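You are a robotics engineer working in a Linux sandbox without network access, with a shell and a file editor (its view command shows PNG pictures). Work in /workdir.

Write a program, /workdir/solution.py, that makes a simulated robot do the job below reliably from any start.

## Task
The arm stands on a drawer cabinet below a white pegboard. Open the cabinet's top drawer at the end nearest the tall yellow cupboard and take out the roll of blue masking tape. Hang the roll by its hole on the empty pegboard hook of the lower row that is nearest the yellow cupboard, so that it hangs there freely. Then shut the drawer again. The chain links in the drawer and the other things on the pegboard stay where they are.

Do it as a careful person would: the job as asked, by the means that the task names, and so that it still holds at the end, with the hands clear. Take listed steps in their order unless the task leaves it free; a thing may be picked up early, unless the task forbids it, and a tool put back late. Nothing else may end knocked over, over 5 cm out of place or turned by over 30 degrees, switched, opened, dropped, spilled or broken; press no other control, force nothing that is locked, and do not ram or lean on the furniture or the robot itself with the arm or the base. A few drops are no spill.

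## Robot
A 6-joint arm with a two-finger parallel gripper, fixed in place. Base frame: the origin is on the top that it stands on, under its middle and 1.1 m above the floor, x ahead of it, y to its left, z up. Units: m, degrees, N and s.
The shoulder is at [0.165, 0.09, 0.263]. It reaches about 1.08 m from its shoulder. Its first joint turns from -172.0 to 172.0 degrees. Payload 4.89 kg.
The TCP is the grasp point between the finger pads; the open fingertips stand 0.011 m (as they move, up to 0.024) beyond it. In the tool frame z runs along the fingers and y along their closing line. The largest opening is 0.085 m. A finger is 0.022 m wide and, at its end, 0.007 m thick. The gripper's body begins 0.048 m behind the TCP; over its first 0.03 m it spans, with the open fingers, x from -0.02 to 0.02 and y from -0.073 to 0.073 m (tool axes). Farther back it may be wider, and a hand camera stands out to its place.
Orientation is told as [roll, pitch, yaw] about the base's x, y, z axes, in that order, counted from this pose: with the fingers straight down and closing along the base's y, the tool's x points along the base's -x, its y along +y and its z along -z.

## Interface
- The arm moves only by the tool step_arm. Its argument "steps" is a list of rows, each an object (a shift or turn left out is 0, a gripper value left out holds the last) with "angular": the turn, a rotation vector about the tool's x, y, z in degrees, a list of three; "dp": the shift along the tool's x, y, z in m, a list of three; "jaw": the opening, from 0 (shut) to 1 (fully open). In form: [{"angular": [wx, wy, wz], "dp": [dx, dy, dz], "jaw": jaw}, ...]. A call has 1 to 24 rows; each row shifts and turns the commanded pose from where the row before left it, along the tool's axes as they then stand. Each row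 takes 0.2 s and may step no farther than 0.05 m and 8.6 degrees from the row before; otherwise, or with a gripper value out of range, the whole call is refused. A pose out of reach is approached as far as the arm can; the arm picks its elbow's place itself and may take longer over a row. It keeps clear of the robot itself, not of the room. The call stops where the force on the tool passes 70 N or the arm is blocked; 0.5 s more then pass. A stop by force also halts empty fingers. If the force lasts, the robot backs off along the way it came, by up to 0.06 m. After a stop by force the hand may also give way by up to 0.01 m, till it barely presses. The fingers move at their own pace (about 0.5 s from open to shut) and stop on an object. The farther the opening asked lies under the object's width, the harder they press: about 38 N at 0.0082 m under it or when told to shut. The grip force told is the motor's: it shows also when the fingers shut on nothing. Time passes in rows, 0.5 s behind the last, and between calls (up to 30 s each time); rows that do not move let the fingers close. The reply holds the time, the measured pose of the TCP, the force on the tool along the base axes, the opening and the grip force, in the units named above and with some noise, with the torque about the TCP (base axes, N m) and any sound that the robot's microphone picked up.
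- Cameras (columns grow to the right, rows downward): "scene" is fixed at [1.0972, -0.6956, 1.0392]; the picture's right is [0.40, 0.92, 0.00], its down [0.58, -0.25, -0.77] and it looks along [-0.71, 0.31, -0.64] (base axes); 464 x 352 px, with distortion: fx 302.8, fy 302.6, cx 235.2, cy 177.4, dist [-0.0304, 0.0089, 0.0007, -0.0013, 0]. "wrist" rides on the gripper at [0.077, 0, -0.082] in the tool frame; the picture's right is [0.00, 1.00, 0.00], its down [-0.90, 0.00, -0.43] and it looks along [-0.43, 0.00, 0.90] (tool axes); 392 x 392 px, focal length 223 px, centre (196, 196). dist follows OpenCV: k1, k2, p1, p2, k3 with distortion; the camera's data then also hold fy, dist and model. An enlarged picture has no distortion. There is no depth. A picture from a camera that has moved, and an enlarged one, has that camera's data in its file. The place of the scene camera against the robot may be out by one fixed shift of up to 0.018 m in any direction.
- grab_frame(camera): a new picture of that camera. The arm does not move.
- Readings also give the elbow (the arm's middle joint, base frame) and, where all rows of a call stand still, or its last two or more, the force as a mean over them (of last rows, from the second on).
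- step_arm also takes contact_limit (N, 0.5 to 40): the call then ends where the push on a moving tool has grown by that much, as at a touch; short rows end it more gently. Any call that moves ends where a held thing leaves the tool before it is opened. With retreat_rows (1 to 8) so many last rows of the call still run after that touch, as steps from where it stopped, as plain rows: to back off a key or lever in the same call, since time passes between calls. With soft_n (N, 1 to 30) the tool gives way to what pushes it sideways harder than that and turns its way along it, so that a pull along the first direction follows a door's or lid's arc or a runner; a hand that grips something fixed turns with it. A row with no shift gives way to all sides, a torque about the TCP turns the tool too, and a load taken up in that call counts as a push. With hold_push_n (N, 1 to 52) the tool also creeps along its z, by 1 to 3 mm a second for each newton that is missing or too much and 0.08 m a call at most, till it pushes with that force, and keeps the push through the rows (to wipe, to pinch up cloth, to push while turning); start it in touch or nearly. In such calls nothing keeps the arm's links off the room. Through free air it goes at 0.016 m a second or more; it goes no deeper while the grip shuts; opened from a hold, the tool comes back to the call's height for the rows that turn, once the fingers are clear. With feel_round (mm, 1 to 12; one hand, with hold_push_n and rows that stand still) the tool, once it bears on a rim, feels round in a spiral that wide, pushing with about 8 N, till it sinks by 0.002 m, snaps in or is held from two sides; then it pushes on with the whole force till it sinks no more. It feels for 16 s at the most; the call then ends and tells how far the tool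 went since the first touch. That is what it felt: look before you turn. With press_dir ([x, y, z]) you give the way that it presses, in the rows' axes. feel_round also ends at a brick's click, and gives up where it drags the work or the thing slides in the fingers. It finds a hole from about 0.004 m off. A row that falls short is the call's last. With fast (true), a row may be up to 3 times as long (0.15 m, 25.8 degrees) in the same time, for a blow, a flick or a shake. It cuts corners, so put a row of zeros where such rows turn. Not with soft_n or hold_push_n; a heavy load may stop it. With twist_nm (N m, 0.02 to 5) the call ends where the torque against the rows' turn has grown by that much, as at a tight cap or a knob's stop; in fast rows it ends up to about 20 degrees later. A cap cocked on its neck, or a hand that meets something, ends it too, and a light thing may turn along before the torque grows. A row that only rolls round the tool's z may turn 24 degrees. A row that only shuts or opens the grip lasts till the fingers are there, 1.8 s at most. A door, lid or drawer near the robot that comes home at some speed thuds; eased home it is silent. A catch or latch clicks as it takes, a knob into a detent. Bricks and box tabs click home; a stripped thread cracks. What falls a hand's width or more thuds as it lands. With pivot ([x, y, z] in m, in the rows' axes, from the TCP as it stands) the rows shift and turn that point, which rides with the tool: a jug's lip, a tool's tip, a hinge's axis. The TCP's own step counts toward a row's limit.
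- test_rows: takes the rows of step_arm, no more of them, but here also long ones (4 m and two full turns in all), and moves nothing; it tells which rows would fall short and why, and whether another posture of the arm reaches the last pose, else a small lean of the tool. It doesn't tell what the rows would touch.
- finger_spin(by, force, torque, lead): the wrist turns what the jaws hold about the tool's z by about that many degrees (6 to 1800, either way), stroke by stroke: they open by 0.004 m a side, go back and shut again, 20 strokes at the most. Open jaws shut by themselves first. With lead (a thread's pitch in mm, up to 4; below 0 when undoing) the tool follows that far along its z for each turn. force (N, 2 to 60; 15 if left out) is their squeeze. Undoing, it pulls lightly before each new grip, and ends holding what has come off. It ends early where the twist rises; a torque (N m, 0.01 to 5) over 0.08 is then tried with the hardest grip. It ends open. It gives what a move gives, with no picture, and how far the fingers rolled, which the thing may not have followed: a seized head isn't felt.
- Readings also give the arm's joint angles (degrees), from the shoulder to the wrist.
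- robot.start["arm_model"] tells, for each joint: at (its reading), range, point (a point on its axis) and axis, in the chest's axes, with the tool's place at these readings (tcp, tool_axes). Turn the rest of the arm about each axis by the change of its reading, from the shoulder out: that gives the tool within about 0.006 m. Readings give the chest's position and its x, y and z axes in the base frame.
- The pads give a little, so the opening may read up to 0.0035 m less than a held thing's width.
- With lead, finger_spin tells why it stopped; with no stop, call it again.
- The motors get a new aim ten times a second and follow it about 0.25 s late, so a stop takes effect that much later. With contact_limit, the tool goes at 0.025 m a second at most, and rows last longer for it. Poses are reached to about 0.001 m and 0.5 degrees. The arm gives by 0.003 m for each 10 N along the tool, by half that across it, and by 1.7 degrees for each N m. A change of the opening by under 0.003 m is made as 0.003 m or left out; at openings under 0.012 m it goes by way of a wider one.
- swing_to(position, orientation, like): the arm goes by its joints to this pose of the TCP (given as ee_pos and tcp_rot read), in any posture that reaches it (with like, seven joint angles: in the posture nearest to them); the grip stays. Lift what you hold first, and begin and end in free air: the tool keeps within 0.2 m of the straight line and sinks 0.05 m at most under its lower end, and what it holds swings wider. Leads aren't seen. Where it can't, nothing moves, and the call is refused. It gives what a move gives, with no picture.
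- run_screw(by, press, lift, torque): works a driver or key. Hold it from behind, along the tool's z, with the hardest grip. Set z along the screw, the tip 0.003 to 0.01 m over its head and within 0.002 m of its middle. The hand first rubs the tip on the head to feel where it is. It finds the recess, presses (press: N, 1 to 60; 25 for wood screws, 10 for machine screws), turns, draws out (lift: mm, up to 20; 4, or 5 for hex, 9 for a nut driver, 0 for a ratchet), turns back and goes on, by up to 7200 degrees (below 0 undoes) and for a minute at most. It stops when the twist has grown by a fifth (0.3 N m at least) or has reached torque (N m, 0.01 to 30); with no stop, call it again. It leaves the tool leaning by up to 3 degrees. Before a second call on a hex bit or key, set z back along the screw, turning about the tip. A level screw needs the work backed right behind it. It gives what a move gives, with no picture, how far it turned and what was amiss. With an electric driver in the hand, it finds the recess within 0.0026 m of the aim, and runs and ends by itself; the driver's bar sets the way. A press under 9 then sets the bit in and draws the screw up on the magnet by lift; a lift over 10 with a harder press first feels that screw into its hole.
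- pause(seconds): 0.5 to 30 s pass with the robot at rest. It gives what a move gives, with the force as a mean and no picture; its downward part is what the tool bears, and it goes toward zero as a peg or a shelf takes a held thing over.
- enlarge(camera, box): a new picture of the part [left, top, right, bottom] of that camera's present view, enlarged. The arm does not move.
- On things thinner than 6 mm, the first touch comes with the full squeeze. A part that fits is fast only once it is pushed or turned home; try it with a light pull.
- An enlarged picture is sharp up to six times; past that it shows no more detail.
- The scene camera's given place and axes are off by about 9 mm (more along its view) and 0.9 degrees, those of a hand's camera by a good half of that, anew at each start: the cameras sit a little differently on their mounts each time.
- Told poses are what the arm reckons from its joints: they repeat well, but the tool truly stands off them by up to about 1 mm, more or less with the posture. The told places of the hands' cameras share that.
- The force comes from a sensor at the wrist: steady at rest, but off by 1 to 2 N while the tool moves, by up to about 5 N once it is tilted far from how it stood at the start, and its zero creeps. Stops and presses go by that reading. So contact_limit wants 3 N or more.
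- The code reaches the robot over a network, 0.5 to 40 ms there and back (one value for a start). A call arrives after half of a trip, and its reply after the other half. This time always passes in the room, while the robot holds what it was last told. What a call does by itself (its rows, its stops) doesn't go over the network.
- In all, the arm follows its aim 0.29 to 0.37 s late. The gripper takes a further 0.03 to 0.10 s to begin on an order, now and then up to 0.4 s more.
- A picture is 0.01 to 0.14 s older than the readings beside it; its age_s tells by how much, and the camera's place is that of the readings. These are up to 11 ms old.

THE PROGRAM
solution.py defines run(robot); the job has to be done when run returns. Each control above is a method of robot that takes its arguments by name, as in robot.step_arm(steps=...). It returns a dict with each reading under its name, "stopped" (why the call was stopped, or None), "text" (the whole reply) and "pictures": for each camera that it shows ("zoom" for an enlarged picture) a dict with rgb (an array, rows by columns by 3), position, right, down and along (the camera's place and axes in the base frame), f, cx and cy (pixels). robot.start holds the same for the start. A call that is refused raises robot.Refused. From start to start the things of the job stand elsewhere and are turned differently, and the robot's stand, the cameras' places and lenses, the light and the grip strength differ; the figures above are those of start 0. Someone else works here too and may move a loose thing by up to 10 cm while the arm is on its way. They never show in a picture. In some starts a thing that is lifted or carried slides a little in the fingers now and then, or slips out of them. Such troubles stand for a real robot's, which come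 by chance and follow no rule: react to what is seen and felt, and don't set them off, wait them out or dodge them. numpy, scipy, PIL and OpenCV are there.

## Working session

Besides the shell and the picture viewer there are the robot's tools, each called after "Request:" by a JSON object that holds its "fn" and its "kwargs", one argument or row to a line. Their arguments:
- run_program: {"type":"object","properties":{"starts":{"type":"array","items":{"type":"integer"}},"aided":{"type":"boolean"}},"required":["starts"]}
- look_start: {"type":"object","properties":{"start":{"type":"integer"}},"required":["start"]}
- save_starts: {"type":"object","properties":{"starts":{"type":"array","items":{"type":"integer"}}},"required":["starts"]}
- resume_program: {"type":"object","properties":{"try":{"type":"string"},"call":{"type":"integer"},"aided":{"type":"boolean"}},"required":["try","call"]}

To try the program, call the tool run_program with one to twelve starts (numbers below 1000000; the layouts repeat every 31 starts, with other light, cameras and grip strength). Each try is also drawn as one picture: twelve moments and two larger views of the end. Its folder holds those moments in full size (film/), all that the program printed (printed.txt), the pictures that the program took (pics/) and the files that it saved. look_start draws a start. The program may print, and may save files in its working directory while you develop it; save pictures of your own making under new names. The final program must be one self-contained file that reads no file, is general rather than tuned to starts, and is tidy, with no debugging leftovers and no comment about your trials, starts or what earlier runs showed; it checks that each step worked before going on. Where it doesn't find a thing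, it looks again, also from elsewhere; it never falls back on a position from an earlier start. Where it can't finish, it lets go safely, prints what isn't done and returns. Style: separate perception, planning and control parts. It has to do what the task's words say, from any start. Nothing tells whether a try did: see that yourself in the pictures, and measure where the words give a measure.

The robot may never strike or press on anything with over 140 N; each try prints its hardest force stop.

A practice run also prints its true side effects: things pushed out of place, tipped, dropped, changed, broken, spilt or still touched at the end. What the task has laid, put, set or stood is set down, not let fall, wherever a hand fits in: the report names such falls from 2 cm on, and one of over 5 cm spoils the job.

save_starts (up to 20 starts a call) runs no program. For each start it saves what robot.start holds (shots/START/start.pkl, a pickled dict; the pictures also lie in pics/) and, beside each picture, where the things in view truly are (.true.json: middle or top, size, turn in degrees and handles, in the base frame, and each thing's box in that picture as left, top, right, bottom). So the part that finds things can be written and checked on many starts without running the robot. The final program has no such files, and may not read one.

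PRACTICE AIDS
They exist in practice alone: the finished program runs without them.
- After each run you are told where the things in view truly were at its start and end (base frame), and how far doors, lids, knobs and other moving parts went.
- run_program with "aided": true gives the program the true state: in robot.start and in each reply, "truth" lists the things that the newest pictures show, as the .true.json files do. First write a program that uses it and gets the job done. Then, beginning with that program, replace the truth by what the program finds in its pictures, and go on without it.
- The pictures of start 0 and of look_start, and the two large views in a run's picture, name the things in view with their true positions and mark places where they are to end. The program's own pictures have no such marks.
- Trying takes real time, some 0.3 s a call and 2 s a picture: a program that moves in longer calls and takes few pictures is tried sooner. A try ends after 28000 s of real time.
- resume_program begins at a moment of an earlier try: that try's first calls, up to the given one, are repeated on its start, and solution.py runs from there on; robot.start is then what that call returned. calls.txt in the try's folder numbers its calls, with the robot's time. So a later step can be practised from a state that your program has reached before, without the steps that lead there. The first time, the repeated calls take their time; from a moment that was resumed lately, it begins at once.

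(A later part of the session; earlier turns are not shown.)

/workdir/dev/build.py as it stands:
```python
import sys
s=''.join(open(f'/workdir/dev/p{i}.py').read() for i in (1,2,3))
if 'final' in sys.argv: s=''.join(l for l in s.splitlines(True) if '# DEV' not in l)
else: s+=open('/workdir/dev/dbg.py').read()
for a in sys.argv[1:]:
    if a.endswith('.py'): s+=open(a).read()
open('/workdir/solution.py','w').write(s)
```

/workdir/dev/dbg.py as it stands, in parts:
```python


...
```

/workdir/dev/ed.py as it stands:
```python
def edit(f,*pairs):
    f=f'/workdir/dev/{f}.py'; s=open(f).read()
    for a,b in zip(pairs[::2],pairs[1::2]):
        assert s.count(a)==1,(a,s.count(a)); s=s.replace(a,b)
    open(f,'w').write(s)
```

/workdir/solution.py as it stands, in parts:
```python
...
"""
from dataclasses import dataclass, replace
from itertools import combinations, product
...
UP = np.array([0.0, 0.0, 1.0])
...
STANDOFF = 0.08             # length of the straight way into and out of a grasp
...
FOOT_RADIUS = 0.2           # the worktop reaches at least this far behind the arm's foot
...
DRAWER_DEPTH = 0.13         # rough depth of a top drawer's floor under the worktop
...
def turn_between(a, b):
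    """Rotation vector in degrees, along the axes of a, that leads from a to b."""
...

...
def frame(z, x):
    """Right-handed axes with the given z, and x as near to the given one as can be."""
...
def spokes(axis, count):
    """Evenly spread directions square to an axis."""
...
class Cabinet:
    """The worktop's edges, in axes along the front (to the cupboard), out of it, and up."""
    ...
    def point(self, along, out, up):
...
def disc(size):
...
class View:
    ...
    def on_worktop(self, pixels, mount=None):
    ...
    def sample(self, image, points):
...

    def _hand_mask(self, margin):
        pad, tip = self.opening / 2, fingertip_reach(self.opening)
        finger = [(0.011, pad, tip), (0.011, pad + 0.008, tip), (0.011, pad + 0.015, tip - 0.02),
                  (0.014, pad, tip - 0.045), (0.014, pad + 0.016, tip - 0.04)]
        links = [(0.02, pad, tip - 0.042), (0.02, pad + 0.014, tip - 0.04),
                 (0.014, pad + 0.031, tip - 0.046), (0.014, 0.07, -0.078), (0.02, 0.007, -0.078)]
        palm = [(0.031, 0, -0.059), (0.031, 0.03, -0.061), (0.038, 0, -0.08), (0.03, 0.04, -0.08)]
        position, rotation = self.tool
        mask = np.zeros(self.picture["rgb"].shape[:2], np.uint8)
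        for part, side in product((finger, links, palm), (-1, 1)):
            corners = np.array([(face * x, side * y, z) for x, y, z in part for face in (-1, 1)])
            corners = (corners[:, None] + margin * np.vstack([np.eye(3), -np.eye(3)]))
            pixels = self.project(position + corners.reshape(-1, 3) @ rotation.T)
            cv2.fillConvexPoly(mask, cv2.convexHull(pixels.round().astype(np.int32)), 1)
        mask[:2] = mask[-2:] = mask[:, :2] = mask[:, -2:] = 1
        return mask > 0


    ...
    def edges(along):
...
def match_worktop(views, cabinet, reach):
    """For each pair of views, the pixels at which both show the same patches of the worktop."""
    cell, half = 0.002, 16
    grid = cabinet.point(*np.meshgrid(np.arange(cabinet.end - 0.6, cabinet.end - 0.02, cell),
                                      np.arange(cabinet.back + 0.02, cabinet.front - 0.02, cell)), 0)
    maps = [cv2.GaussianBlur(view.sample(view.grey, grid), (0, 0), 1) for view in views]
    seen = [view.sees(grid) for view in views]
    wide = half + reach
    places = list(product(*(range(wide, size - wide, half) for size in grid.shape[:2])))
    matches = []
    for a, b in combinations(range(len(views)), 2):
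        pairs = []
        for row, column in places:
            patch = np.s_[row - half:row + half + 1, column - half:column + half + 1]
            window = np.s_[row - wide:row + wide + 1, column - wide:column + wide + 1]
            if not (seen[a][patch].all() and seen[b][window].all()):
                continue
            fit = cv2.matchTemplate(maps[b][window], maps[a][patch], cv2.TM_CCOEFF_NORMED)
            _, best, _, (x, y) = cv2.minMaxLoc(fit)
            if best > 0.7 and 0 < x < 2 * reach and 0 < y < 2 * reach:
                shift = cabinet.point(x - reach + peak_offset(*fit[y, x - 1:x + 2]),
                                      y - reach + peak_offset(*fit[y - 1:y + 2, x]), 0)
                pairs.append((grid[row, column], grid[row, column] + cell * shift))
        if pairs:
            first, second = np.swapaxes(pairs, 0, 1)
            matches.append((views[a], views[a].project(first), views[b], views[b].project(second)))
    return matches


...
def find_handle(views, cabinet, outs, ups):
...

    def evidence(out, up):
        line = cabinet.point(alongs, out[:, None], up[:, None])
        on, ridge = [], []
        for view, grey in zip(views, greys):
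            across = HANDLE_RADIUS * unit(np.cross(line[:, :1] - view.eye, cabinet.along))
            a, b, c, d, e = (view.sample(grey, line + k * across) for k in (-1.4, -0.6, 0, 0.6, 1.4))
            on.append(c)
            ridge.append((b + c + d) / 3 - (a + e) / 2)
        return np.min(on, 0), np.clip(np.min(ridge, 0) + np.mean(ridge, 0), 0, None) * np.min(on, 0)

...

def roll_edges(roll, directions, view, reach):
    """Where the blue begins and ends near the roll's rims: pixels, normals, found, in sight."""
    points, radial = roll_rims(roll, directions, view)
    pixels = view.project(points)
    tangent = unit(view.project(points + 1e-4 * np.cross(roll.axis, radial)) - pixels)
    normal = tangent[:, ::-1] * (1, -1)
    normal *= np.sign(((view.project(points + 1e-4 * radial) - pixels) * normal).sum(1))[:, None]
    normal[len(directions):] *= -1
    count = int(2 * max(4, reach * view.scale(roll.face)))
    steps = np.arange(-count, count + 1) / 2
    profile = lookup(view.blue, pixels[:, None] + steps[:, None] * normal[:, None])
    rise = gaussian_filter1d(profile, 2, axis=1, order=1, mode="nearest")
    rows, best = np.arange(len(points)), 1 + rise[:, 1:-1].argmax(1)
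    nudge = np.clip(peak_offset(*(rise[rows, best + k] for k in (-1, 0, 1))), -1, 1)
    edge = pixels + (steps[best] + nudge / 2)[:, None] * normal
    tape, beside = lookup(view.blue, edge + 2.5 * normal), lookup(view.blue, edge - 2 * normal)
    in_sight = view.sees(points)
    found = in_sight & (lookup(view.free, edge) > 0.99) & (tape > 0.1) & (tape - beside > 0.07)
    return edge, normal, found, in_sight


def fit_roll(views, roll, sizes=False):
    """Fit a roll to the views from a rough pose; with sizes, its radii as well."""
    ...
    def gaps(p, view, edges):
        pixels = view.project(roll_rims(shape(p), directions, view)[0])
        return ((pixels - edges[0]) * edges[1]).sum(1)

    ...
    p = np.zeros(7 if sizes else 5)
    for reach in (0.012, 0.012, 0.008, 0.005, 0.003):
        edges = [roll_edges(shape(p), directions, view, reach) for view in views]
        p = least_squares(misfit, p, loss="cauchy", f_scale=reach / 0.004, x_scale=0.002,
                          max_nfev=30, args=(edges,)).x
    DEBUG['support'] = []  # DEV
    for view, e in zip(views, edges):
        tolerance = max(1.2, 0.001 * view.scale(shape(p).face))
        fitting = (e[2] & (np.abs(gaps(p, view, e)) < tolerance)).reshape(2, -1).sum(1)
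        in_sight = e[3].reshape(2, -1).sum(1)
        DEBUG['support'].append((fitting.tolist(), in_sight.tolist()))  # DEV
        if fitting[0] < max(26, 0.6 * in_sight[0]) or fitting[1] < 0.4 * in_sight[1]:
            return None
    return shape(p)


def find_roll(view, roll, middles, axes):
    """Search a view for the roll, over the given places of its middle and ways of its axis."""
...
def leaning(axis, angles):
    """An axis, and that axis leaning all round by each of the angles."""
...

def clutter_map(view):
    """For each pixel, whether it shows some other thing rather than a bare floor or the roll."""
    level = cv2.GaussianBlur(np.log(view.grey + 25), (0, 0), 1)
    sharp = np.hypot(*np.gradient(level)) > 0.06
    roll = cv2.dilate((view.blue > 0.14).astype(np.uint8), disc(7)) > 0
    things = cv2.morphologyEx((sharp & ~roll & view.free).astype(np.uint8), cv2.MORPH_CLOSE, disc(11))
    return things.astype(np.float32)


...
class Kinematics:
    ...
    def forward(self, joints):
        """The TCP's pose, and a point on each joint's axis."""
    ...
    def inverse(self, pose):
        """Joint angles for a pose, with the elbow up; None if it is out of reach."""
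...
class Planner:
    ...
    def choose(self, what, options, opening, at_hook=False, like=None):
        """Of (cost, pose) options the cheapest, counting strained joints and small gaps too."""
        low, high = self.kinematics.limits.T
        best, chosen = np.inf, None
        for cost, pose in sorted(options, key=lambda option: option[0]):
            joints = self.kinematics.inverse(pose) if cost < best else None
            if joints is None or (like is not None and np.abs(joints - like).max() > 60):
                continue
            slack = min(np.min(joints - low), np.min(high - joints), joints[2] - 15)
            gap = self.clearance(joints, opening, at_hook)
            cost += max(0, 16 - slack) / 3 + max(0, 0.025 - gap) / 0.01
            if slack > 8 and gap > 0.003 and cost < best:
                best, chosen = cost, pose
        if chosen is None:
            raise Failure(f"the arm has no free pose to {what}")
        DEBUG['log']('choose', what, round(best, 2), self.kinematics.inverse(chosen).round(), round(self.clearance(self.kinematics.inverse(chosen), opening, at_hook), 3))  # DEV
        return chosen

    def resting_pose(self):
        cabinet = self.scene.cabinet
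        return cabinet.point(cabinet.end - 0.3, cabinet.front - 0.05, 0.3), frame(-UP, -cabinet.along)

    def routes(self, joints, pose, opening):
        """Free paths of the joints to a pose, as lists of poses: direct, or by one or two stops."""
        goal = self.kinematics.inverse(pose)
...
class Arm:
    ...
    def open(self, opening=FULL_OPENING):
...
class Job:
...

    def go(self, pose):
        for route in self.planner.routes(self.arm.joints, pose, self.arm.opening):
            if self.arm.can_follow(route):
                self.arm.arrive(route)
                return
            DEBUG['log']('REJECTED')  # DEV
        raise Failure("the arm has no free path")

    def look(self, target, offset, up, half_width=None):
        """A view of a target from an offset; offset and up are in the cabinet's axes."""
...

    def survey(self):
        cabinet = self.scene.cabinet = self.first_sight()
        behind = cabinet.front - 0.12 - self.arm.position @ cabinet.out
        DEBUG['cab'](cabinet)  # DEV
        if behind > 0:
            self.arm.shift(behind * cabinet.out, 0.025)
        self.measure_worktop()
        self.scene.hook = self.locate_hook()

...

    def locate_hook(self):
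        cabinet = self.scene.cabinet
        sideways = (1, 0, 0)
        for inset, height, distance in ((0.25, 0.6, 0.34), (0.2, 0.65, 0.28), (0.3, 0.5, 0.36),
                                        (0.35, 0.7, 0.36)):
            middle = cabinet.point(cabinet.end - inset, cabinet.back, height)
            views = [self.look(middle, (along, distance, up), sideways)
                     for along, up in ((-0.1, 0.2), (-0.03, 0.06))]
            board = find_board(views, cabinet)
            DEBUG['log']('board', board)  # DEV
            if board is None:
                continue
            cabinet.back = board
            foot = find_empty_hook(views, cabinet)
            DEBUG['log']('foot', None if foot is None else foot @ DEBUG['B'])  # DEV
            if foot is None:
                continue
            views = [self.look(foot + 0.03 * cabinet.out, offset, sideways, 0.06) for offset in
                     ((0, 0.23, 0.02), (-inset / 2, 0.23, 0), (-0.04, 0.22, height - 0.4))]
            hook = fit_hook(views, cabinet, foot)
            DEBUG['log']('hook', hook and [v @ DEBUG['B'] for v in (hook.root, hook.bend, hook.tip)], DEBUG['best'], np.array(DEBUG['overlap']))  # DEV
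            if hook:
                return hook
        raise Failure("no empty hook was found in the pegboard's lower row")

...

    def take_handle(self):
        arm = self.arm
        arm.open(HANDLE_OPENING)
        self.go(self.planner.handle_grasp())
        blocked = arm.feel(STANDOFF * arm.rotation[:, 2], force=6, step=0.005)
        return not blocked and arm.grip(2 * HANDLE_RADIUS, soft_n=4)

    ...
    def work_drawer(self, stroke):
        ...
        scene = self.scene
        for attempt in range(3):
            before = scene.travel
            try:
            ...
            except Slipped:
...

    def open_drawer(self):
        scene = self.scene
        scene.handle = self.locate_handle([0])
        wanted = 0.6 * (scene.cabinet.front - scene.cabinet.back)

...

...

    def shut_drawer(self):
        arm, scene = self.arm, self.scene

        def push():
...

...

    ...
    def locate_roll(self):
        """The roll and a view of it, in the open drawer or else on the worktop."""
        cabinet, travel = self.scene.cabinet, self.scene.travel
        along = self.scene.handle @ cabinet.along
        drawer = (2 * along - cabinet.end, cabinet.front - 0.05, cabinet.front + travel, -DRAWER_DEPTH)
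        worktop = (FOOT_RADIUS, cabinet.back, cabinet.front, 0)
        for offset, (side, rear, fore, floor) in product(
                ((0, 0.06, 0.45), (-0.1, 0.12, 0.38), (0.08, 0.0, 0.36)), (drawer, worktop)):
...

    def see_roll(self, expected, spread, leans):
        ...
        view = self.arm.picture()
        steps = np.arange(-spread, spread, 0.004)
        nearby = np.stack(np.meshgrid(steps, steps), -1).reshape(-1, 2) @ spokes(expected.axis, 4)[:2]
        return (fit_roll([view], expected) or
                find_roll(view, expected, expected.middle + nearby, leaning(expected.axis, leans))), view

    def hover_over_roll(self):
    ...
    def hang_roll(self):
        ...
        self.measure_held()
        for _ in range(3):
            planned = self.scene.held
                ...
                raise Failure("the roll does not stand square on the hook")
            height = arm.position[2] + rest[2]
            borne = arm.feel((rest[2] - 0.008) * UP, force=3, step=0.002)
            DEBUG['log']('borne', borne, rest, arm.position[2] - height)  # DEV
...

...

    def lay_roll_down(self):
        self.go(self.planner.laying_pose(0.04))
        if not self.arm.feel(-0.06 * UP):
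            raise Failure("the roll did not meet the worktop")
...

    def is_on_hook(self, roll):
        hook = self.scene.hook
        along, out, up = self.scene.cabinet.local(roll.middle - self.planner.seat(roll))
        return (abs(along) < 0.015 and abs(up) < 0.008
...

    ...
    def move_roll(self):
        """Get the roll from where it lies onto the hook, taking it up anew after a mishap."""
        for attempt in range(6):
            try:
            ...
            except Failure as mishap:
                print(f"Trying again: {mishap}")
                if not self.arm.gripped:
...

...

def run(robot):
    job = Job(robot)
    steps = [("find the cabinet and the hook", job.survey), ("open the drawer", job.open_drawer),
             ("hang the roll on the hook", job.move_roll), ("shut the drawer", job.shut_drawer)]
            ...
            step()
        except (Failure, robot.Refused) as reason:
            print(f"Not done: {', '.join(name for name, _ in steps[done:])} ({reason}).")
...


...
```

Request:
{"fn": "run_program", "kwargs": {
  "starts": [0,1,2,3,4,5,6,7,8,9,10,11],
  "aided": true
}}

```text
start 0: the program ran to its end; ended at 198 s after 131 calls; force stops 0; side effects: none; picture: runs/015_start0/film.png
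truly, at the start (base frame, m): sixth left heavy drawer middle [0.437, -0.426, -0.099], slid to 0.0 (shut 0.0, open 0.35); bottom left tool board hook top [0.266, -0.75, 0.622], turned 135.0 degrees
truly, at the end (base frame, m): sixth left heavy drawer middle [0.437, -0.426, -0.099], slid to 0.0 (shut 0.0, open 0.35); masking tape middle [0.263, -0.752, 0.586], turned -42.0 degrees; bottom left tool board hook top [0.266, -0.75, 0.622], turned 135.0 degrees
truly, parts that move: sixth left heavy drawer slides from 0 (shut) to 350 (open) mm: 0 at the start, 0 to 322 on the way, 0 at the end; fifth left heavy drawer slides from 0 (shut) to 350 (open) mm: 0 at the start, 0 to 0 on the way, 0 at the end; fourth left heavy drawer slides from 0 (shut) to 350 (open) mm: 0 at the start, 0 to 0 on the way, 0 at the end
EXP _drop_at(1)
Trying again: staged
The roll hangs on the hook and the drawer is shut.

start 1: the program ran to its end; ended at 167 s after 108 calls; force stops 0; side effects: none; picture: runs/015_start1/film.png
truly, at the start (base frame, m): sixth left heavy drawer middle [0.437, -0.497, -0.099], slid to 0.0 (shut 0.0, open 0.35); bottom left tool board hook top [0.266, -0.821, 0.622], turned 135.0 degrees
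truly, at the end (base frame, m): sixth left heavy drawer middle [0.437, -0.497, -0.099], slid to -0.0 (shut 0.0, open 0.35); masking tape middle [0.258, -0.827, 0.585], turned -42.0 degrees; bottom left tool board hook top [0.266, -0.821, 0.622], turned 135.0 degrees
truly, parts that move: sixth left heavy drawer slides from 0 (shut) to 350 (open) mm: 0 at the start, 0 to 323 on the way, -0 at the end; fifth left heavy drawer slides from 0 (shut) to 350 (open) mm: 0 at the start, 0 to 0 on the way, 0 at the end; fourth left heavy drawer slides from 0 (shut) to 350 (open) mm: 0 at the start, 0 to 0 on the way, 0 at the end
EXP _drop_at(3)
Trying again: staged
The roll hangs on the hook and the drawer is shut.

start 2: the program ran to its end; ended at 170 s after 110 calls; force stops 0; side effects: none; picture: runs/015_start2/film.png
truly, at the start (base frame, m): sixth left heavy drawer middle [0.472, -0.461, -0.099], slid to 0.0 (shut 0.0, open 0.35); bottom left tool board hook top [0.301, -0.785, 0.622], turned 135.0 degrees; duct tape middle [0.122, -0.605, 0.585], turned -56.0 degrees; adjustable spanner middle [0.161, -0.672, 0.727], turned 50.0 degrees; pipe wrench middle [-0.1, -0.396, 0.665], turned 64.0 degrees; duct tape middle [-0.219, -0.264, 0.788], turned -56.0 degrees; duct tape middle [-0.219, -0.264, 0.586], turned -56.0 degrees
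truly, at the end (base frame, m): sixth left heavy drawer middle [0.472, -0.461, -0.099], slid to -0.0 (shut 0.0, open 0.35); masking tape middle [0.297, -0.789, 0.585], turned -34.0 degrees; bottom left tool board hook top [0.301, -0.785, 0.622], turned 135.0 degrees
truly, parts that move: sixth left heavy drawer slides from 0 (shut) to 350 (open) mm: 0 at the start, 0 to 321.7 on the way, -0 at the end; fifth left heavy drawer slides from 0 (shut) to 350 (open) mm: 0 at the start, 0 to 0 on the way, 0 at the end; fourth left heavy drawer slides from 0 (shut) to 350 (open) mm: 0 at the start, 0 to 0 on the way, 0 at the end
EXP _shallow()
The roll hangs on the hook and the drawer is shut.

start 3: the program ran to its end; ended at 169 s after 111 calls; force stops 0; side effects: none; picture: runs/015_start3/film.png
truly, at the start (base frame, m): sixth left heavy drawer middle [0.436, -0.426, -0.099], slid to 0.0 (shut 0.0, open 0.35); bottom left tool board hook top [0.266, -0.75, 0.622], turned 135.0 degrees
truly, at the end (base frame, m): sixth left heavy drawer middle [0.436, -0.426, -0.099], slid to -0.0 (shut 0.0, open 0.35); masking tape middle [0.262, -0.753, 0.586], turned -42.0 degrees; bottom left tool board hook top [0.266, -0.75, 0.622], turned 135.0 degrees
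truly, parts that move: sixth left heavy drawer slides from 0 (shut) to 350 (open) mm: 0 at the start, 0 to 321.2 on the way, -0 at the end; fifth left heavy drawer slides from 0 (shut) to 350 (open) mm: 0 at the start, 0 to 0 on the way, 0 at the end; fourth left heavy drawer slides from 0 (shut) to 350 (open) mm: 0 at the start, 0 to 0 on the way, 0 at the end
EXP _tilted(-10)
The roll hangs on the hook and the drawer is shut.

start 4: the program ran to its end; ended at 170 s after 111 calls; force stops 0; side effects: none; picture: runs/015_start4/film.png
truly, at the start (base frame, m): sixth left heavy drawer middle [0.436, -0.497, -0.099], slid to 0.0 (shut 0.0, open 0.35); bottom left tool board hook top [0.266, -0.821, 0.622], turned 135.0 degrees
truly, at the end (base frame, m): sixth left heavy drawer middle [0.436, -0.497, -0.099], slid to 0.0 (shut 0.0, open 0.35); masking tape middle [0.262, -0.824, 0.585], turned -42.0 degrees; bottom left tool board hook top [0.266, -0.821, 0.622], turned 135.0 degrees
truly, parts that move: sixth left heavy drawer slides from 0 (shut) to 350 (open) mm: 0 at the start, 0 to 323.3 on the way, 0 at the end; fifth left heavy drawer slides from 0 (shut) to 350 (open) mm: 0 at the start, 0 to 0 on the way, 0 at the end; fourth left heavy drawer slides from 0 (shut) to 350 (open) mm: 0 at the start, 0 to 0 on the way, 0 at the end
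EXP _tilted(-9)
The roll hangs on the hook and the drawer is shut.

start 5: the program ran to its end; ended at 174 s after 111 calls; force stops 0; side effects: none; picture: runs/015_start5/film.png
truly, at the start (base frame, m): sixth left heavy drawer middle [0.472, -0.462, -0.099], slid to 0.0 (shut 0.0, open 0.35); bottom left tool board hook top [0.301, -0.785, 0.622], turned 135.0 degrees
truly, at the end (base frame, m): sixth left heavy drawer middle [0.472, -0.462, -0.099], slid to 0.0 (shut 0.0, open 0.35); masking tape middle [0.299, -0.789, 0.586], turned -42.0 degrees; bottom left tool board hook top [0.301, -0.785, 0.622], turned 135.0 degrees
truly, parts that move: sixth left heavy drawer slides from 0 (shut) to 350 (open) mm: 0 at the start, 0 to 323 on the way, 0 at the end; fifth left heavy drawer slides from 0 (shut) to 350 (open) mm: 0 at the start, 0 to 0 on the way, 0 at the end; fourth left heavy drawer slides from 0 (shut) to 350 (open) mm: 0 at the start, 0 to 0 on the way, 0 at the end
EXP _tilted(-8)
The roll hangs on the hook and the drawer is shut.

start 6: the program ran to its end; ended at 177 s after 111 calls; force stops 0; side effects: none; picture: runs/015_start6/film.png
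truly, at the start (base frame, m): sixth left heavy drawer middle [0.436, -0.426, -0.099], slid to 0.0 (shut 0.0, open 0.35); bottom left tool board hook top [0.266, -0.75, 0.622], turned 135.0 degrees
truly, at the end (base frame, m): sixth left heavy drawer middle [0.436, -0.426, -0.099], slid to -0.0 (shut 0.0, open 0.35); masking tape middle [0.258, -0.756, 0.585], turned -42.0 degrees; bottom left tool board hook top [0.266, -0.75, 0.622], turned 135.0 degrees
truly, parts that move: sixth left heavy drawer slides from 0 (shut) to 350 (open) mm: 0 at the start, 0 to 323.1 on the way, -0 at the end; fifth left heavy drawer slides from 0 (shut) to 350 (open) mm: 0 at the start, 0 to 0 on the way, 0 at the end; fourth left heavy drawer slides from 0 (shut) to 350 (open) mm: 0 at the start, 0 to 0 on the way, 0 at the end
EXP _tilted(-8)
The roll hangs on the hook and the drawer is shut.

start 7: the program ran to its end; ended at 173 s after 115 calls; force stops 0; side effects: none; picture: runs/015_start7/film.png
truly, at the start (base frame, m): sixth left heavy drawer middle [0.437, -0.497, -0.099], slid to 0.0 (shut 0.0, open 0.35); bottom left tool board hook top [0.266, -0.821, 0.622], turned 135.0 degrees
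truly, at the end (base frame, m): sixth left heavy drawer middle [0.437, -0.497, -0.099], slid to -0.0 (shut 0.0, open 0.35); masking tape middle [0.267, -0.821, 0.586], turned 123.0 degrees; bottom left tool board hook top [0.266, -0.821, 0.622], turned 135.0 degrees
truly, parts that move: sixth left heavy drawer slides from 0 (shut) to 350 (open) mm: 0 at the start, 0 to 322.8 on the way, -0 at the end; fifth left heavy drawer slides from 0 (shut) to 350 (open) mm: 0 at the start, 0 to 0 on the way, 0 at the end; fourth left heavy drawer slides from 0 (shut) to 350 (open) mm: 0 at the start, 0 to 0 on the way, 0 at the end
EXP _hook_error(0.006,0.006,0.006)
The roll hangs on the hook and the drawer is shut.

start 8: the program ran to its end; ended at 172 s after 111 calls; force stops 0; side effects: none; picture: runs/015_start8/film.png
truly, at the start (base frame, m): sixth left heavy drawer middle [0.472, -0.461, -0.099], slid to 0.0 (shut 0.0, open 0.35); bottom left tool board hook top [0.301, -0.785, 0.622], turned 135.0 degrees; duct tape middle [0.122, -0.605, 0.585], turned -56.0 degrees
truly, at the end (base frame, m): sixth left heavy drawer middle [0.472, -0.461, -0.099], slid to 0.0 (shut 0.0, open 0.35); masking tape middle [0.294, -0.794, 0.585], turned -43.0 degrees; bottom left tool board hook top [0.301, -0.785, 0.622], turned 135.0 degrees
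truly, parts that move: sixth left heavy drawer slides from 0 (shut) to 350 (open) mm: 0 at the start, 0 to 322.2 on the way, 0 at the end; fifth left heavy drawer slides from 0 (shut) to 350 (open) mm: 0 at the start, 0 to 0 on the way, 0 at the end; fourth left heavy drawer slides from 0 (shut) to 350 (open) mm: 0 at the start, 0 to 0 on the way, 0 at the end
EXP _hook_error(-0.006,-0.007,-0.005)
The roll hangs on the hook and the drawer is shut.

start 9: the program ran to its end; ended at 240 s after 154 calls; force stops 0; side effects: none; picture: runs/015_start9/film.png
truly, at the start (base frame, m): sixth left heavy drawer middle [0.436, -0.426, -0.099], slid to 0.0 (shut 0.0, open 0.35); bottom left tool board hook top [0.266, -0.75, 0.622], turned 135.0 degrees
truly, at the end (base frame, m): sixth left heavy drawer middle [0.436, -0.426, -0.099], slid to 0.0 (shut 0.0, open 0.35); masking tape middle [0.263, -0.754, 0.587], turned -39.0 degrees; bottom left tool board hook top [0.266, -0.75, 0.622], turned 135.0 degrees
truly, parts that move: sixth left heavy drawer slides from 0 (shut) to 350 (open) mm: 0 at the start, 0 to 323 on the way, 0 at the end; fifth left heavy drawer slides from 0 (shut) to 350 (open) mm: 0 at the start, 0 to 0 on the way, 0 at the end; fourth left heavy drawer slides from 0 (shut) to 350 (open) mm: 0 at the start, 0 to 0 on the way, 0 at the end
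EXP _nohook()
Trying again: the roll did not come to rest on the hook
The roll hangs on the hook and the drawer is shut.

start 10: the program ran to its end; ended at 166 s after 112 calls; force stops 0; side effects: none; picture: runs/015_start10/film.png
truly, at the start (base frame, m): sixth left heavy drawer middle [0.437, -0.497, -0.099], slid to 0.0 (shut 0.0, open 0.35); bottom left tool board hook top [0.266, -0.821, 0.622], turned 135.0 degrees; duct tape middle [0.087, -0.641, 0.585], turned -56.0 degrees; pipe wrench middle [-0.135, -0.431, 0.665], turned 64.0 degrees; adjustable spanner middle [0.126, -0.708, 0.727], turned 50.0 degrees
truly, at the end (base frame, m): sixth left heavy drawer middle [0.437, -0.497, -0.099], slid to -0.0 (shut 0.0, open 0.35); masking tape middle [0.263, -0.825, 0.585], turned 122.0 degrees; bottom left tool board hook top [0.266, -0.821, 0.622], turned 135.0 degrees
truly, parts that move: sixth left heavy drawer slides from 0 (shut) to 350 (open) mm: 0 at the start, 0 to 323.8 on the way, -0 at the end; fifth left heavy drawer slides from 0 (shut) to 350 (open) mm: 0 at the start, 0 to 0 on the way, 0 at the end; fourth left heavy drawer slides from 0 (shut) to 350 (open) mm: 0 at the start, 0 to 0 on the way, 0 at the end
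EXP _tilted(25)
The roll hangs on the hook and the drawer is shut.

start 11: the program ran to its end; ended at 174 s after 111 calls; force stops 0; side effects: none; picture: runs/015_start11/film.png
truly, at the start (base frame, m): sixth left heavy drawer middle [0.472, -0.462, -0.099], slid to 0.0 (shut 0.0, open 0.35); bottom left tool board hook top [0.301, -0.785, 0.622], turned 135.0 degrees; duct tape middle [0.122, -0.605, 0.585], turned -56.0 degrees; adjustable spanner middle [0.161, -0.672, 0.727], turned 50.0 degrees; pipe wrench middle [-0.1, -0.396, 0.665], turned 64.0 degrees
truly, at the end (base frame, m): sixth left heavy drawer middle [0.472, -0.462, -0.099], slid to 0.0 (shut 0.0, open 0.35); masking tape middle [0.3, -0.789, 0.587], turned -36.0 degrees; bottom left tool board hook top [0.301, -0.785, 0.622], turned 135.0 degrees
truly, parts that move: sixth left heavy drawer slides from 0 (shut) to 350 (open) mm: 0 at the start, 0 to 323.7 on the way, 0 at the end; fifth left heavy drawer slides from 0 (shut) to 350 (open) mm: 0 at the start, 0 to 0 on the way, 0 at the end; fourth left heavy drawer slides from 0 (shut) to 350 (open) mm: 0 at the start, 0 to 0 on the way, 0 at the end
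EXP _tilted(-25)
Trying again: the arm fell short of its goal
The roll hangs on the hook and the drawer is shut.
```

```bash
cd /workdir && grep -B8 -A8 'out of reach' runs/015_start11/log.txt | cut -c1-260; grep "choose hang\|choose reach" runs/015_start11/log.txt; python3 dev/build.py final; wc solution.py; awk 'length>100{print FILENAME": "FNR": "length}' solution.py | wc -l; awk 'length>106{print FNR": "$0}' solution.py; python3 -m pyflakes solution.py 2>&1 | head; grep -n "DEBUG\|DEV" solution.py
```

```text
  call 109.3 2 {'contact_limit': 4} [ 0.8054 -0.3244  0.6047] F [ 0.3  0.1 -2.4] w 0.0201 26.2 None []
  call 114.4 24 {'contact_limit': 3} [ 0.8067 -0.3253  0.5637] F [ 0.  -0.4 -1. ] w 0.0201 25.8 stopped in row 23: the force on the tool changed by as much as was asked; the commanded pose now lies on the row's line, as far along as the tool got []
borne True [-0.0025  0.002  -0.0409] -5.826794993646356e-05
  view 18
roll held (array([ 0.7694, -0.3468,  0.5872]), np.float64(0.5871), array([-0.1479,  0.9889, -0.0112]), array([0.0415, 0.0556, 0.025 ])) [([48, 43], [54, 48])]
   in hand [-0.0034  0.0461  0.0044] [-0.424  -0.0203 -0.9054]
  call 115.4 1 {} [ 0.8067 -0.3253  0.5637] F [-0.4 -0.3 -1.3] w 0.0351 0.2 None []
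  call 120.8 24 {'contact_limit': 8} [ 0.8093 -0.2106  0.5647] F [ 0.8 -0.8 -0.8] w 0.0351 0.1 None []
  call 121.6 1 {'contact_limit': 8} [ 0.8091 -0.2085  0.5647] F [ 0.6 -0.4 -0.7] w 0.0351 0.2 None ["out of reach, approached as far as the arm can: row 1 (row 1: the arm would meet the robot's body; short by 0.003 m and 0.0 degrees)"]
choose look from 0.0 [-65.  20.  89. 192. 127.  99.] 0.041
route [[ -56.   44.   37.   95.  160. -143.]
 [ -56.   44.   37.   95.  135. -143.]
 [ -65.   20.   89.  192.  127.   99.]]
  call 127.2 24 {} [ 0.8284 -0.2012  0.5315] F [ 0.2 -0.2 -0.1] w 0.0351 0.1 None []
  call 132.2 22 {} [ 0.7182 -0.2147  0.6021] F [ 0.8 -0.8  0.2] w 0.0351 0.0 None []
  call 133.0 1 {} [ 0.7185 -0.2136  0.6021] F [ 0.9 -0.2 -0.2] w 0.0351 0.1 None []
  call 134.2 1 {} [ 0.7186 -0.2137  0.602 ] F [ 0.9 -0.5 -0.3] w 0.0852 0.1 None []
choose hang the roll 9.62 [ -65.   51.   24.  108.  156. -165.] 0.015
choose reach the hook 1.99 [ -56.   47.   26.   85.  159. -142.] 0.023
 1324  7243 63060 solution.py
26
758:         routes = [np.array([joints, *by, goal]) for count in range(3) for by in combinations(stops, count)]
1070:             for offset in ((-0.1, 0.2, 0.15), (-0.1, 0.1, 0.22), (-0.07, 0.19, 0.22), (-0.07, 0.22, 0.12)):
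python3.13: No module named pyflakes
```

```bash
cd /workdir && awk 'length>100{print FNR": "$0}' solution.py; python3 - <<'E'
import ast,re
src=open('/workdir/solution.py').read(); t=ast.parse(src)
for f in ast.walk(t):
    if isinstance(f,ast.FunctionDef):
        st={n.id for n in ast.walk(f) if isinstance(n,ast.Name) and isinstance(n.ctx,ast.Store)}|{a.arg for a in f.args.args}
        ld={n.id for n in ast.walk(f) if isinstance(n,ast.Name) and isinstance(n.ctx,ast.Load)}
        if st-ld-{'_','self'}: print('unused in',f.name,st-ld-{'_','self'})
        if len(re.findall(r'\b'+f.name+r'\b',src))<2: print('unused fn',f.name)
        if not ast.get_docstring(f) and f.end_lineno-f.lineno>4: print('no doc',f.name,f.end_lineno-f.lineno)
for c in re.findall(r'^([A-Z_]+) =',src,re.M):
    if len(re.findall(r'\b'+c+r'\b',src))<2: print('unused const',c)
E
```

```text
70:     length = max(np.linalg.norm(end[0] - start[0]), np.linalg.norm(turn_between(start[1], end[1])) / 180)
307:     return Cabinet(along, out, end, front, back) if back_shows or front < 1.4 * FOOT_RADIUS else None
314:                                       np.arange(cabinet.back + 0.02, cabinet.front - 0.02, cell)), 0)
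344:         gaps = [a.on_worktop(in_a, mount) - b.on_worktop(in_b, mount) for a, in_a, b, in_b in matches]
470:     plausible = marked[drawn == 2].mean() > 0.7 and (drawn[marked] > 0).mean() > 0.6 and best[3] > 0.03
490:             a, b, c, d, e = (view.sample(grey, line + k * across) for k in (-1.4, -0.6, 0, 0.6, 1.4))
555:         return np.concatenate([gaps(p, view, e)[e[2]] for view, e in zip(views, edges)] + [p / 0.02])
599:     things = cv2.morphologyEx((sharp & ~roll & view.free).astype(np.uint8), cv2.MORPH_CLOSE, disc(11))
642:         upper, fore = np.linalg.norm(np.cross(np.diff(self.points[1:4], axis=0), self.axes[1]), axis=1)
657:         shoulder = np.arctan2(reach, height) - np.arctan2(fore * np.sin(elbow), upper + fore * cosine)
669:                     (0, side * (opening / 2 + 0.008), -0.02, 0.018), (0, side * 0.045, -0.062, 0.028)]
746:         return cabinet.point(cabinet.end - 0.3, cabinet.front - 0.05, 0.3), frame(-UP, -cabinet.along)
758:         routes = [np.array([joints, *by, goal]) for count in range(3) for by in combinations(stops, count)]
778:             poses = [self.kinematics.forward(joints)[0] for joints in np.linspace(start, end, steps + 1)]
801:             options.append((abs(slant - 30) / 5, (bar - STANDOFF * way, frame(way, -cabinet.along))))
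808:         x, y = (v.ravel() for v in np.meshgrid(np.linspace(-0.03, 0.03, 13), np.linspace(0, 0.03, 7)))
814:             crowding = np.average(view.sample(clutter, position + footprint @ rotation.T), weights=weight)
826:         shifts = [(0, 0.02), (overhang, 0.02), (overhang, height)] if up < 0 < overhang else [(0, height)]
854:         ready = self.choose("reach the hook", options, opening, like=self.kinematics.inverse(threaded))
1058:         """The middle of the bar, looked for where it is with the drawer open by about each travel."""
1070:             for offset in ((-0.1, 0.2, 0.15), (-0.1, 0.1, 0.22), (-0.07, 0.19, 0.22), (-0.07, 0.22, 0.12)):
1151:         drawer = (2 * along - cabinet.end, cabinet.front - 0.05, cabinet.front + travel, -DRAWER_DEPTH)
1155:             view = self.look(cabinet.point(along, 0.3 * rear + 0.7 * fore, floor), offset, (0, -1, 0))
1167:         nearby = np.stack(np.meshgrid(steps, steps), -1).reshape(-1, 2) @ spokes(expected.axis, 4)[:2]
1169:                 find_roll(view, expected, expected.middle + nearby, leaning(expected.axis, leans))), view
1172:         """Bring the open fingers in line with the roll's wall, following the roll if it is moved."""
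no doc run 14
no doc __init__ 8
no doc _hand_mask 15
no doc agreement 5
no doc evidence 8
no doc __init__ 6
no doc _rows 8
no doc __init__ 5
no doc go 5
no doc survey 6
no doc locate_hook 20
no doc take_handle 5
unused in work_drawer {'attempt'}
no doc open_drawer 12
no doc shut_drawer 16
unused in hang_roll {'height'}
no doc lay_roll_down 5
no doc is_on_hook 5
unused in move_roll {'attempt'}
no doc pull 5
no doc push 10
```

```bash
cd /workdir && python3 - <<'E'
exec(open('dev/ed.py').read())
edit('p1',
'''    length = max(np.linalg.norm(end[0] - start[0]), np.linalg.norm(turn_between(start[1], end[1])) / 180)
    return int(length / step) + 1
''','''    angle = np.linalg.norm(turn_between(start[1], end[1]))
    return int(max(np.linalg.norm(end[0] - start[0]), angle / 180) / step) + 1
''',
'''    return Cabinet(along, out, end, front, back) if back_shows or front < 1.4 * FOOT_RADIUS else None
''','''    front_is_sure = back_shows or front < 1.4 * FOOT_RADIUS
    return Cabinet(along, out, end, front, back) if front_is_sure else None
''',
'''    grid = cabinet.point(*np.meshgrid(np.arange(cabinet.end - 0.6, cabinet.end - 0.02, cell),
                                      np.arange(cabinet.back + 0.02, cabinet.front - 0.02, cell)), 0)
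''','''    along, out = np.meshgrid(np.arange(cabinet.end - 0.6, cabinet.end - 0.02, cell),
                             np.arange(cabinet.back + 0.02, cabinet.front - 0.02, cell))
    grid = cabinet.point(along, out, 0)
''',
'''        gaps = [a.on_worktop(in_a, mount) - b.on_worktop(in_b, mount) for a, in_a, b, in_b in matches]
''','''        gaps = [a.on_worktop(in_a, mount) - b.on_worktop(in_b, mount)
                for a, in_a, b, in_b in matches]
''',
'''    plausible = marked[drawn == 2].mean() > 0.7 and (drawn[marked] > 0).mean() > 0.6 and best[3] > 0.03
''','''    prongs_shown, marks_explained = marked[drawn == 2].mean(), (drawn[marked] > 0).mean()
    plausible = prongs_shown > 0.7 and marks_explained > 0.6 and best[3] > 0.03
''',
'''            a, b, c, d, e = (view.sample(grey, line + k * across) for k in (-1.4, -0.6, 0, 0.6, 1.4))
            on.append(c)
            ridge.append((b + c + d) / 3 - (a + e) / 2)
''','''            inside = [view.sample(grey, line + k * across) for k in (-0.6, 0, 0.6)]
            beside = [view.sample(grey, line + k * across) for k in (-1.4, 1.4)]
            on.append(inside[1])
            ridge.append(np.mean(inside, 0) - np.mean(beside, 0))
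''',
'''    def evidence(out, up):
''','''    def evidence(out, up):
        """Along each line: how grey it is in all views, and how much like a bar it looks."""
''',
'''        return np.concatenate([gaps(p, view, e)[e[2]] for view, e in zip(views, edges)] + [p / 0.02])
''','''        misses = [gaps(p, view, e)[e.found] for view, e in zip(views, edges)]
        return np.concatenate(misses + [p / 0.02])
''',
'((pixels - edges[0]) * edges[1]).sum(1)','((pixels - edges.pixels) * edges.normals).sum(1)',
'fitting = (e[2] & ','fitting = (e.found & ',
'in_sight = e[3].reshape','in_sight = e.in_sight.reshape',
'''    """Where the blue begins and ends near the roll's rims: pixels, normals, found, in sight."""''','''    """Where the blue begins and ends in a view, within a reach of the roll's rims."""''',
'    return edge, normal, found, in_sight\n','    return Edges(edge, normal, found, in_sight)\n',
'def roll_edges(','Edges = namedtuple("Edges", "pixels normals found in_sight")\n\n\ndef roll_edges(',
'from dataclasses','from collections import namedtuple\nfrom dataclasses',
'''    things = cv2.morphologyEx((sharp & ~roll & view.free).astype(np.uint8), cv2.MORPH_CLOSE, disc(11))
    return things.astype(np.float32)
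''','''    outlines = (sharp & ~roll & view.free).astype(np.uint8)
    return cv2.morphologyEx(outlines, cv2.MORPH_CLOSE, disc(11)).astype(np.float32)
''',
'''    def _hand_mask(self, margin):
''','''    def _hand_mask(self, margin):
        """The pixels that the gripper hides, with those at the picture's border."""
''')
edit('p2',
'''        upper, fore = np.linalg.norm(np.cross(np.diff(self.points[1:4], axis=0), self.axes[1]), axis=1)
''','''        limbs = np.diff(self.points[1:4], axis=0)
        upper, fore = np.linalg.norm(np.cross(limbs, self.axes[1]), axis=1)
''',
'''        shoulder = np.arctan2(reach, height) - np.arctan2(fore * np.sin(elbow), upper + fore * cosine)
''','''        shoulder = (np.arctan2(reach, height)
                    - np.arctan2(fore * np.sin(elbow), upper + fore * cosine))
''',
'''-0.02, 0.018), (0, side * 0.045,''','''-0.02, 0.018),
                    (0, side * 0.045,''',
'''        return cabinet.point(cabinet.end - 0.3, cabinet.front - 0.05, 0.3), frame(-UP, -cabinet.along)
''','''        position = cabinet.point(cabinet.end - 0.3, cabinet.front - 0.05, 0.3)
        return position, frame(-UP, -cabinet.along)
''',
'''goal]) for count in range(3)''','''goal])
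                  for count in range(3)''',
'''forward(joints)[0] for joints in np.linspace''','''forward(joints)[0]
                     for joints in np.linspace''',
'''            options.append((abs(slant - 30) / 5, (bar - STANDOFF * way, frame(way, -cabinet.along))))
''','''            pose = bar - STANDOFF * way, frame(way, -cabinet.along)
            options.append((abs(slant - 30) / 5, pose))
''',
'''        x, y = (v.ravel() for v in np.meshgrid(np.linspace(-0.03, 0.03, 13), np.linspace(0, 0.03, 7)))
''','''        x, y = np.mgrid[-0.03:0.03:13j, 0:0.03:7j].reshape(2, -1)
''',
'''            crowding = np.average(view.sample(clutter, position + footprint @ rotation.T), weights=weight)
''','''            crowding = view.sample(clutter, position + footprint @ rotation.T) @ weight / weight.sum()
'''.replace("            crowding = view.sample(clutter, position + footprint @ rotation.T) @ weight / weight.sum()\n","            taken = view.sample(clutter, position + footprint @ rotation.T)\n            crowding = np.average(taken, weights=weight)\n"),
'''        shifts = [(0, 0.02), (overhang, 0.02), (overhang, height)] if up < 0 < overhang else [(0, height)]
''','''        shifts = [(0, height)]
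        if up < 0 < overhang:
            shifts = [(0, 0.02), (overhang, 0.02), (overhang, height)]
''',
'''        ready = self.choose("reach the hook", options, opening, like=self.kinematics.inverse(threaded))
        return ready, threaded
''','''        posture = self.kinematics.inverse(threaded)
        return self.choose("reach the hook", options, opening, like=posture), threaded
''',
'''        """Of (cost, pose) options the cheapest, counting strained joints and small gaps too."""
''','''        """Of (cost, pose) options the cheapest, counting strained joints and small gaps too.

        at_hook lets the fingers and the roll up to the hook; like asks for a similar posture.
        """
''')
edit('p3',
'''"""The middle of the bar, looked for where it is with the drawer open by about each travel."""
        cabinet = self.scene.cabinet
''','''"""The middle of the bar, sought with the drawer open by about each of the travels."""
        sights = [(-0.1, 0.2, 0.15), (-0.1, 0.1, 0.22), (-0.07, 0.19, 0.22), (-0.07, 0.22, 0.12)]
        cabinet = self.scene.cabinet
''',
'for offset in ((-0.1, 0.2, 0.15), (-0.1, 0.1, 0.22), (-0.07, 0.19, 0.22), (-0.07, 0.22, 0.12)):','for offset in sights:',
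'''        cabinet, travel = self.scene.cabinet, self.scene.travel
        along = self.scene.handle @ cabinet.along
        drawer = (2 * along - cabinet.end, cabinet.front - 0.05, cabinet.front + travel, -DRAWER_DEPTH)
        worktop = (FOOT_RADIUS, cabinet.back, cabinet.front, 0)
''','''        cabinet = self.scene.cabinet
        along, front = self.scene.handle @ cabinet.along, cabinet.front
        drawer = (2 * along - cabinet.end, front - 0.05, front + self.scene.travel, -DRAWER_DEPTH)
        worktop = (FOOT_RADIUS, cabinet.back, front, 0)
''',
'''            view = self.look(cabinet.point(along, 0.3 * rear + 0.7 * fore, floor), offset, (0, -1, 0))
''','''            target = cabinet.point(along, 0.3 * rear + 0.7 * fore, floor)
            view = self.look(target, offset, (0, -1, 0))
''',
'''        steps = np.arange(-spread, spread, 0.004)
        nearby = np.stack(np.meshgrid(steps, steps), -1).reshape(-1, 2) @ spokes(expected.axis, 4)[:2]
        return (fit_roll([view], expected) or
                find_roll(view, expected, expected.middle + nearby, leaning(expected.axis, leans))), view
''','''        return find_roll_near(view, expected, spread, leans), view
''',
'"""Bring the open fingers in line with the roll\'s wall, following the roll if it is moved."""','"""Line the open fingers up with the roll\'s wall, following it if it is moved."""',
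'        for attempt in range(3):','        for _ in range(3):',
'        for attempt in range(6):','        for _ in range(6):',
'            height = arm.position[2] + rest[2]\n','            height = arm.position[2] + rest[2]  # DEV\n',
'print(f"Trying again: {mishap}")','print(f"Setback: {mishap}.")',
'    def go(self, pose):\n','    def go(self, pose):\n        """Take the shortest free route to a pose that the robot accepts."""\n',
'    def survey(self):\n','    def survey(self):\n        """Find the cabinet, draw the hand away from the pegboard, and measure both."""\n',
'    def locate_hook(self):\n','    def locate_hook(self):\n        """Pick the hook out in wide views of the board, then measure it in enlarged ones."""\n',
'    def take_handle(self):\n','    def take_handle(self):\n        """Put the fingers on the bar and tell whether they hold it."""\n',
'    def open_drawer(self):\n','    def open_drawer(self):\n        """Pull the drawer out by more than half of the cabinet\'s depth."""\n',
'    def shut_drawer(self):\n','    def shut_drawer(self):\n        """Ease the drawer back to where it was, until its stop is felt, and clear the hand."""\n',
'    def lay_roll_down(self):\n','    def lay_roll_down(self):\n        """Set the held roll down on the worktop."""\n',
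'    def is_on_hook(self, roll):\n','    def is_on_hook(self, roll):\n        """Whether a roll stands upright on the straight part of the prongs."""\n',
'def run(robot):\n','def run(robot):\n    """Do the steps in their order; if one fails for any reason, let go and tell what is left."""\n',
'        except (Failure, robot.Refused) as reason:','        except Exception as reason:',
)
edit('p1','''def clutter_map(view):''','''def find_roll_near(view, expected, spread, leans):
    """The roll where it is expected, or else up to spread from there and leaning."""
    nearby = np.mgrid[-spread:spread:0.004, -spread:spread:0.004].reshape(2, -1).T
    middles = expected.middle + nearby @ spokes(expected.axis, 4)[:2]
    return (fit_roll([view], expected)
            or find_roll(view, expected, middles, leaning(expected.axis, leans)))


def clutter_map(view):''')
E
python3 dev/build.py final; awk 'length>100{print FNR": "$0}' solution.py; python3 dev/build.py; python3 -m py_compile solution.py
```

```text
(no output)
```

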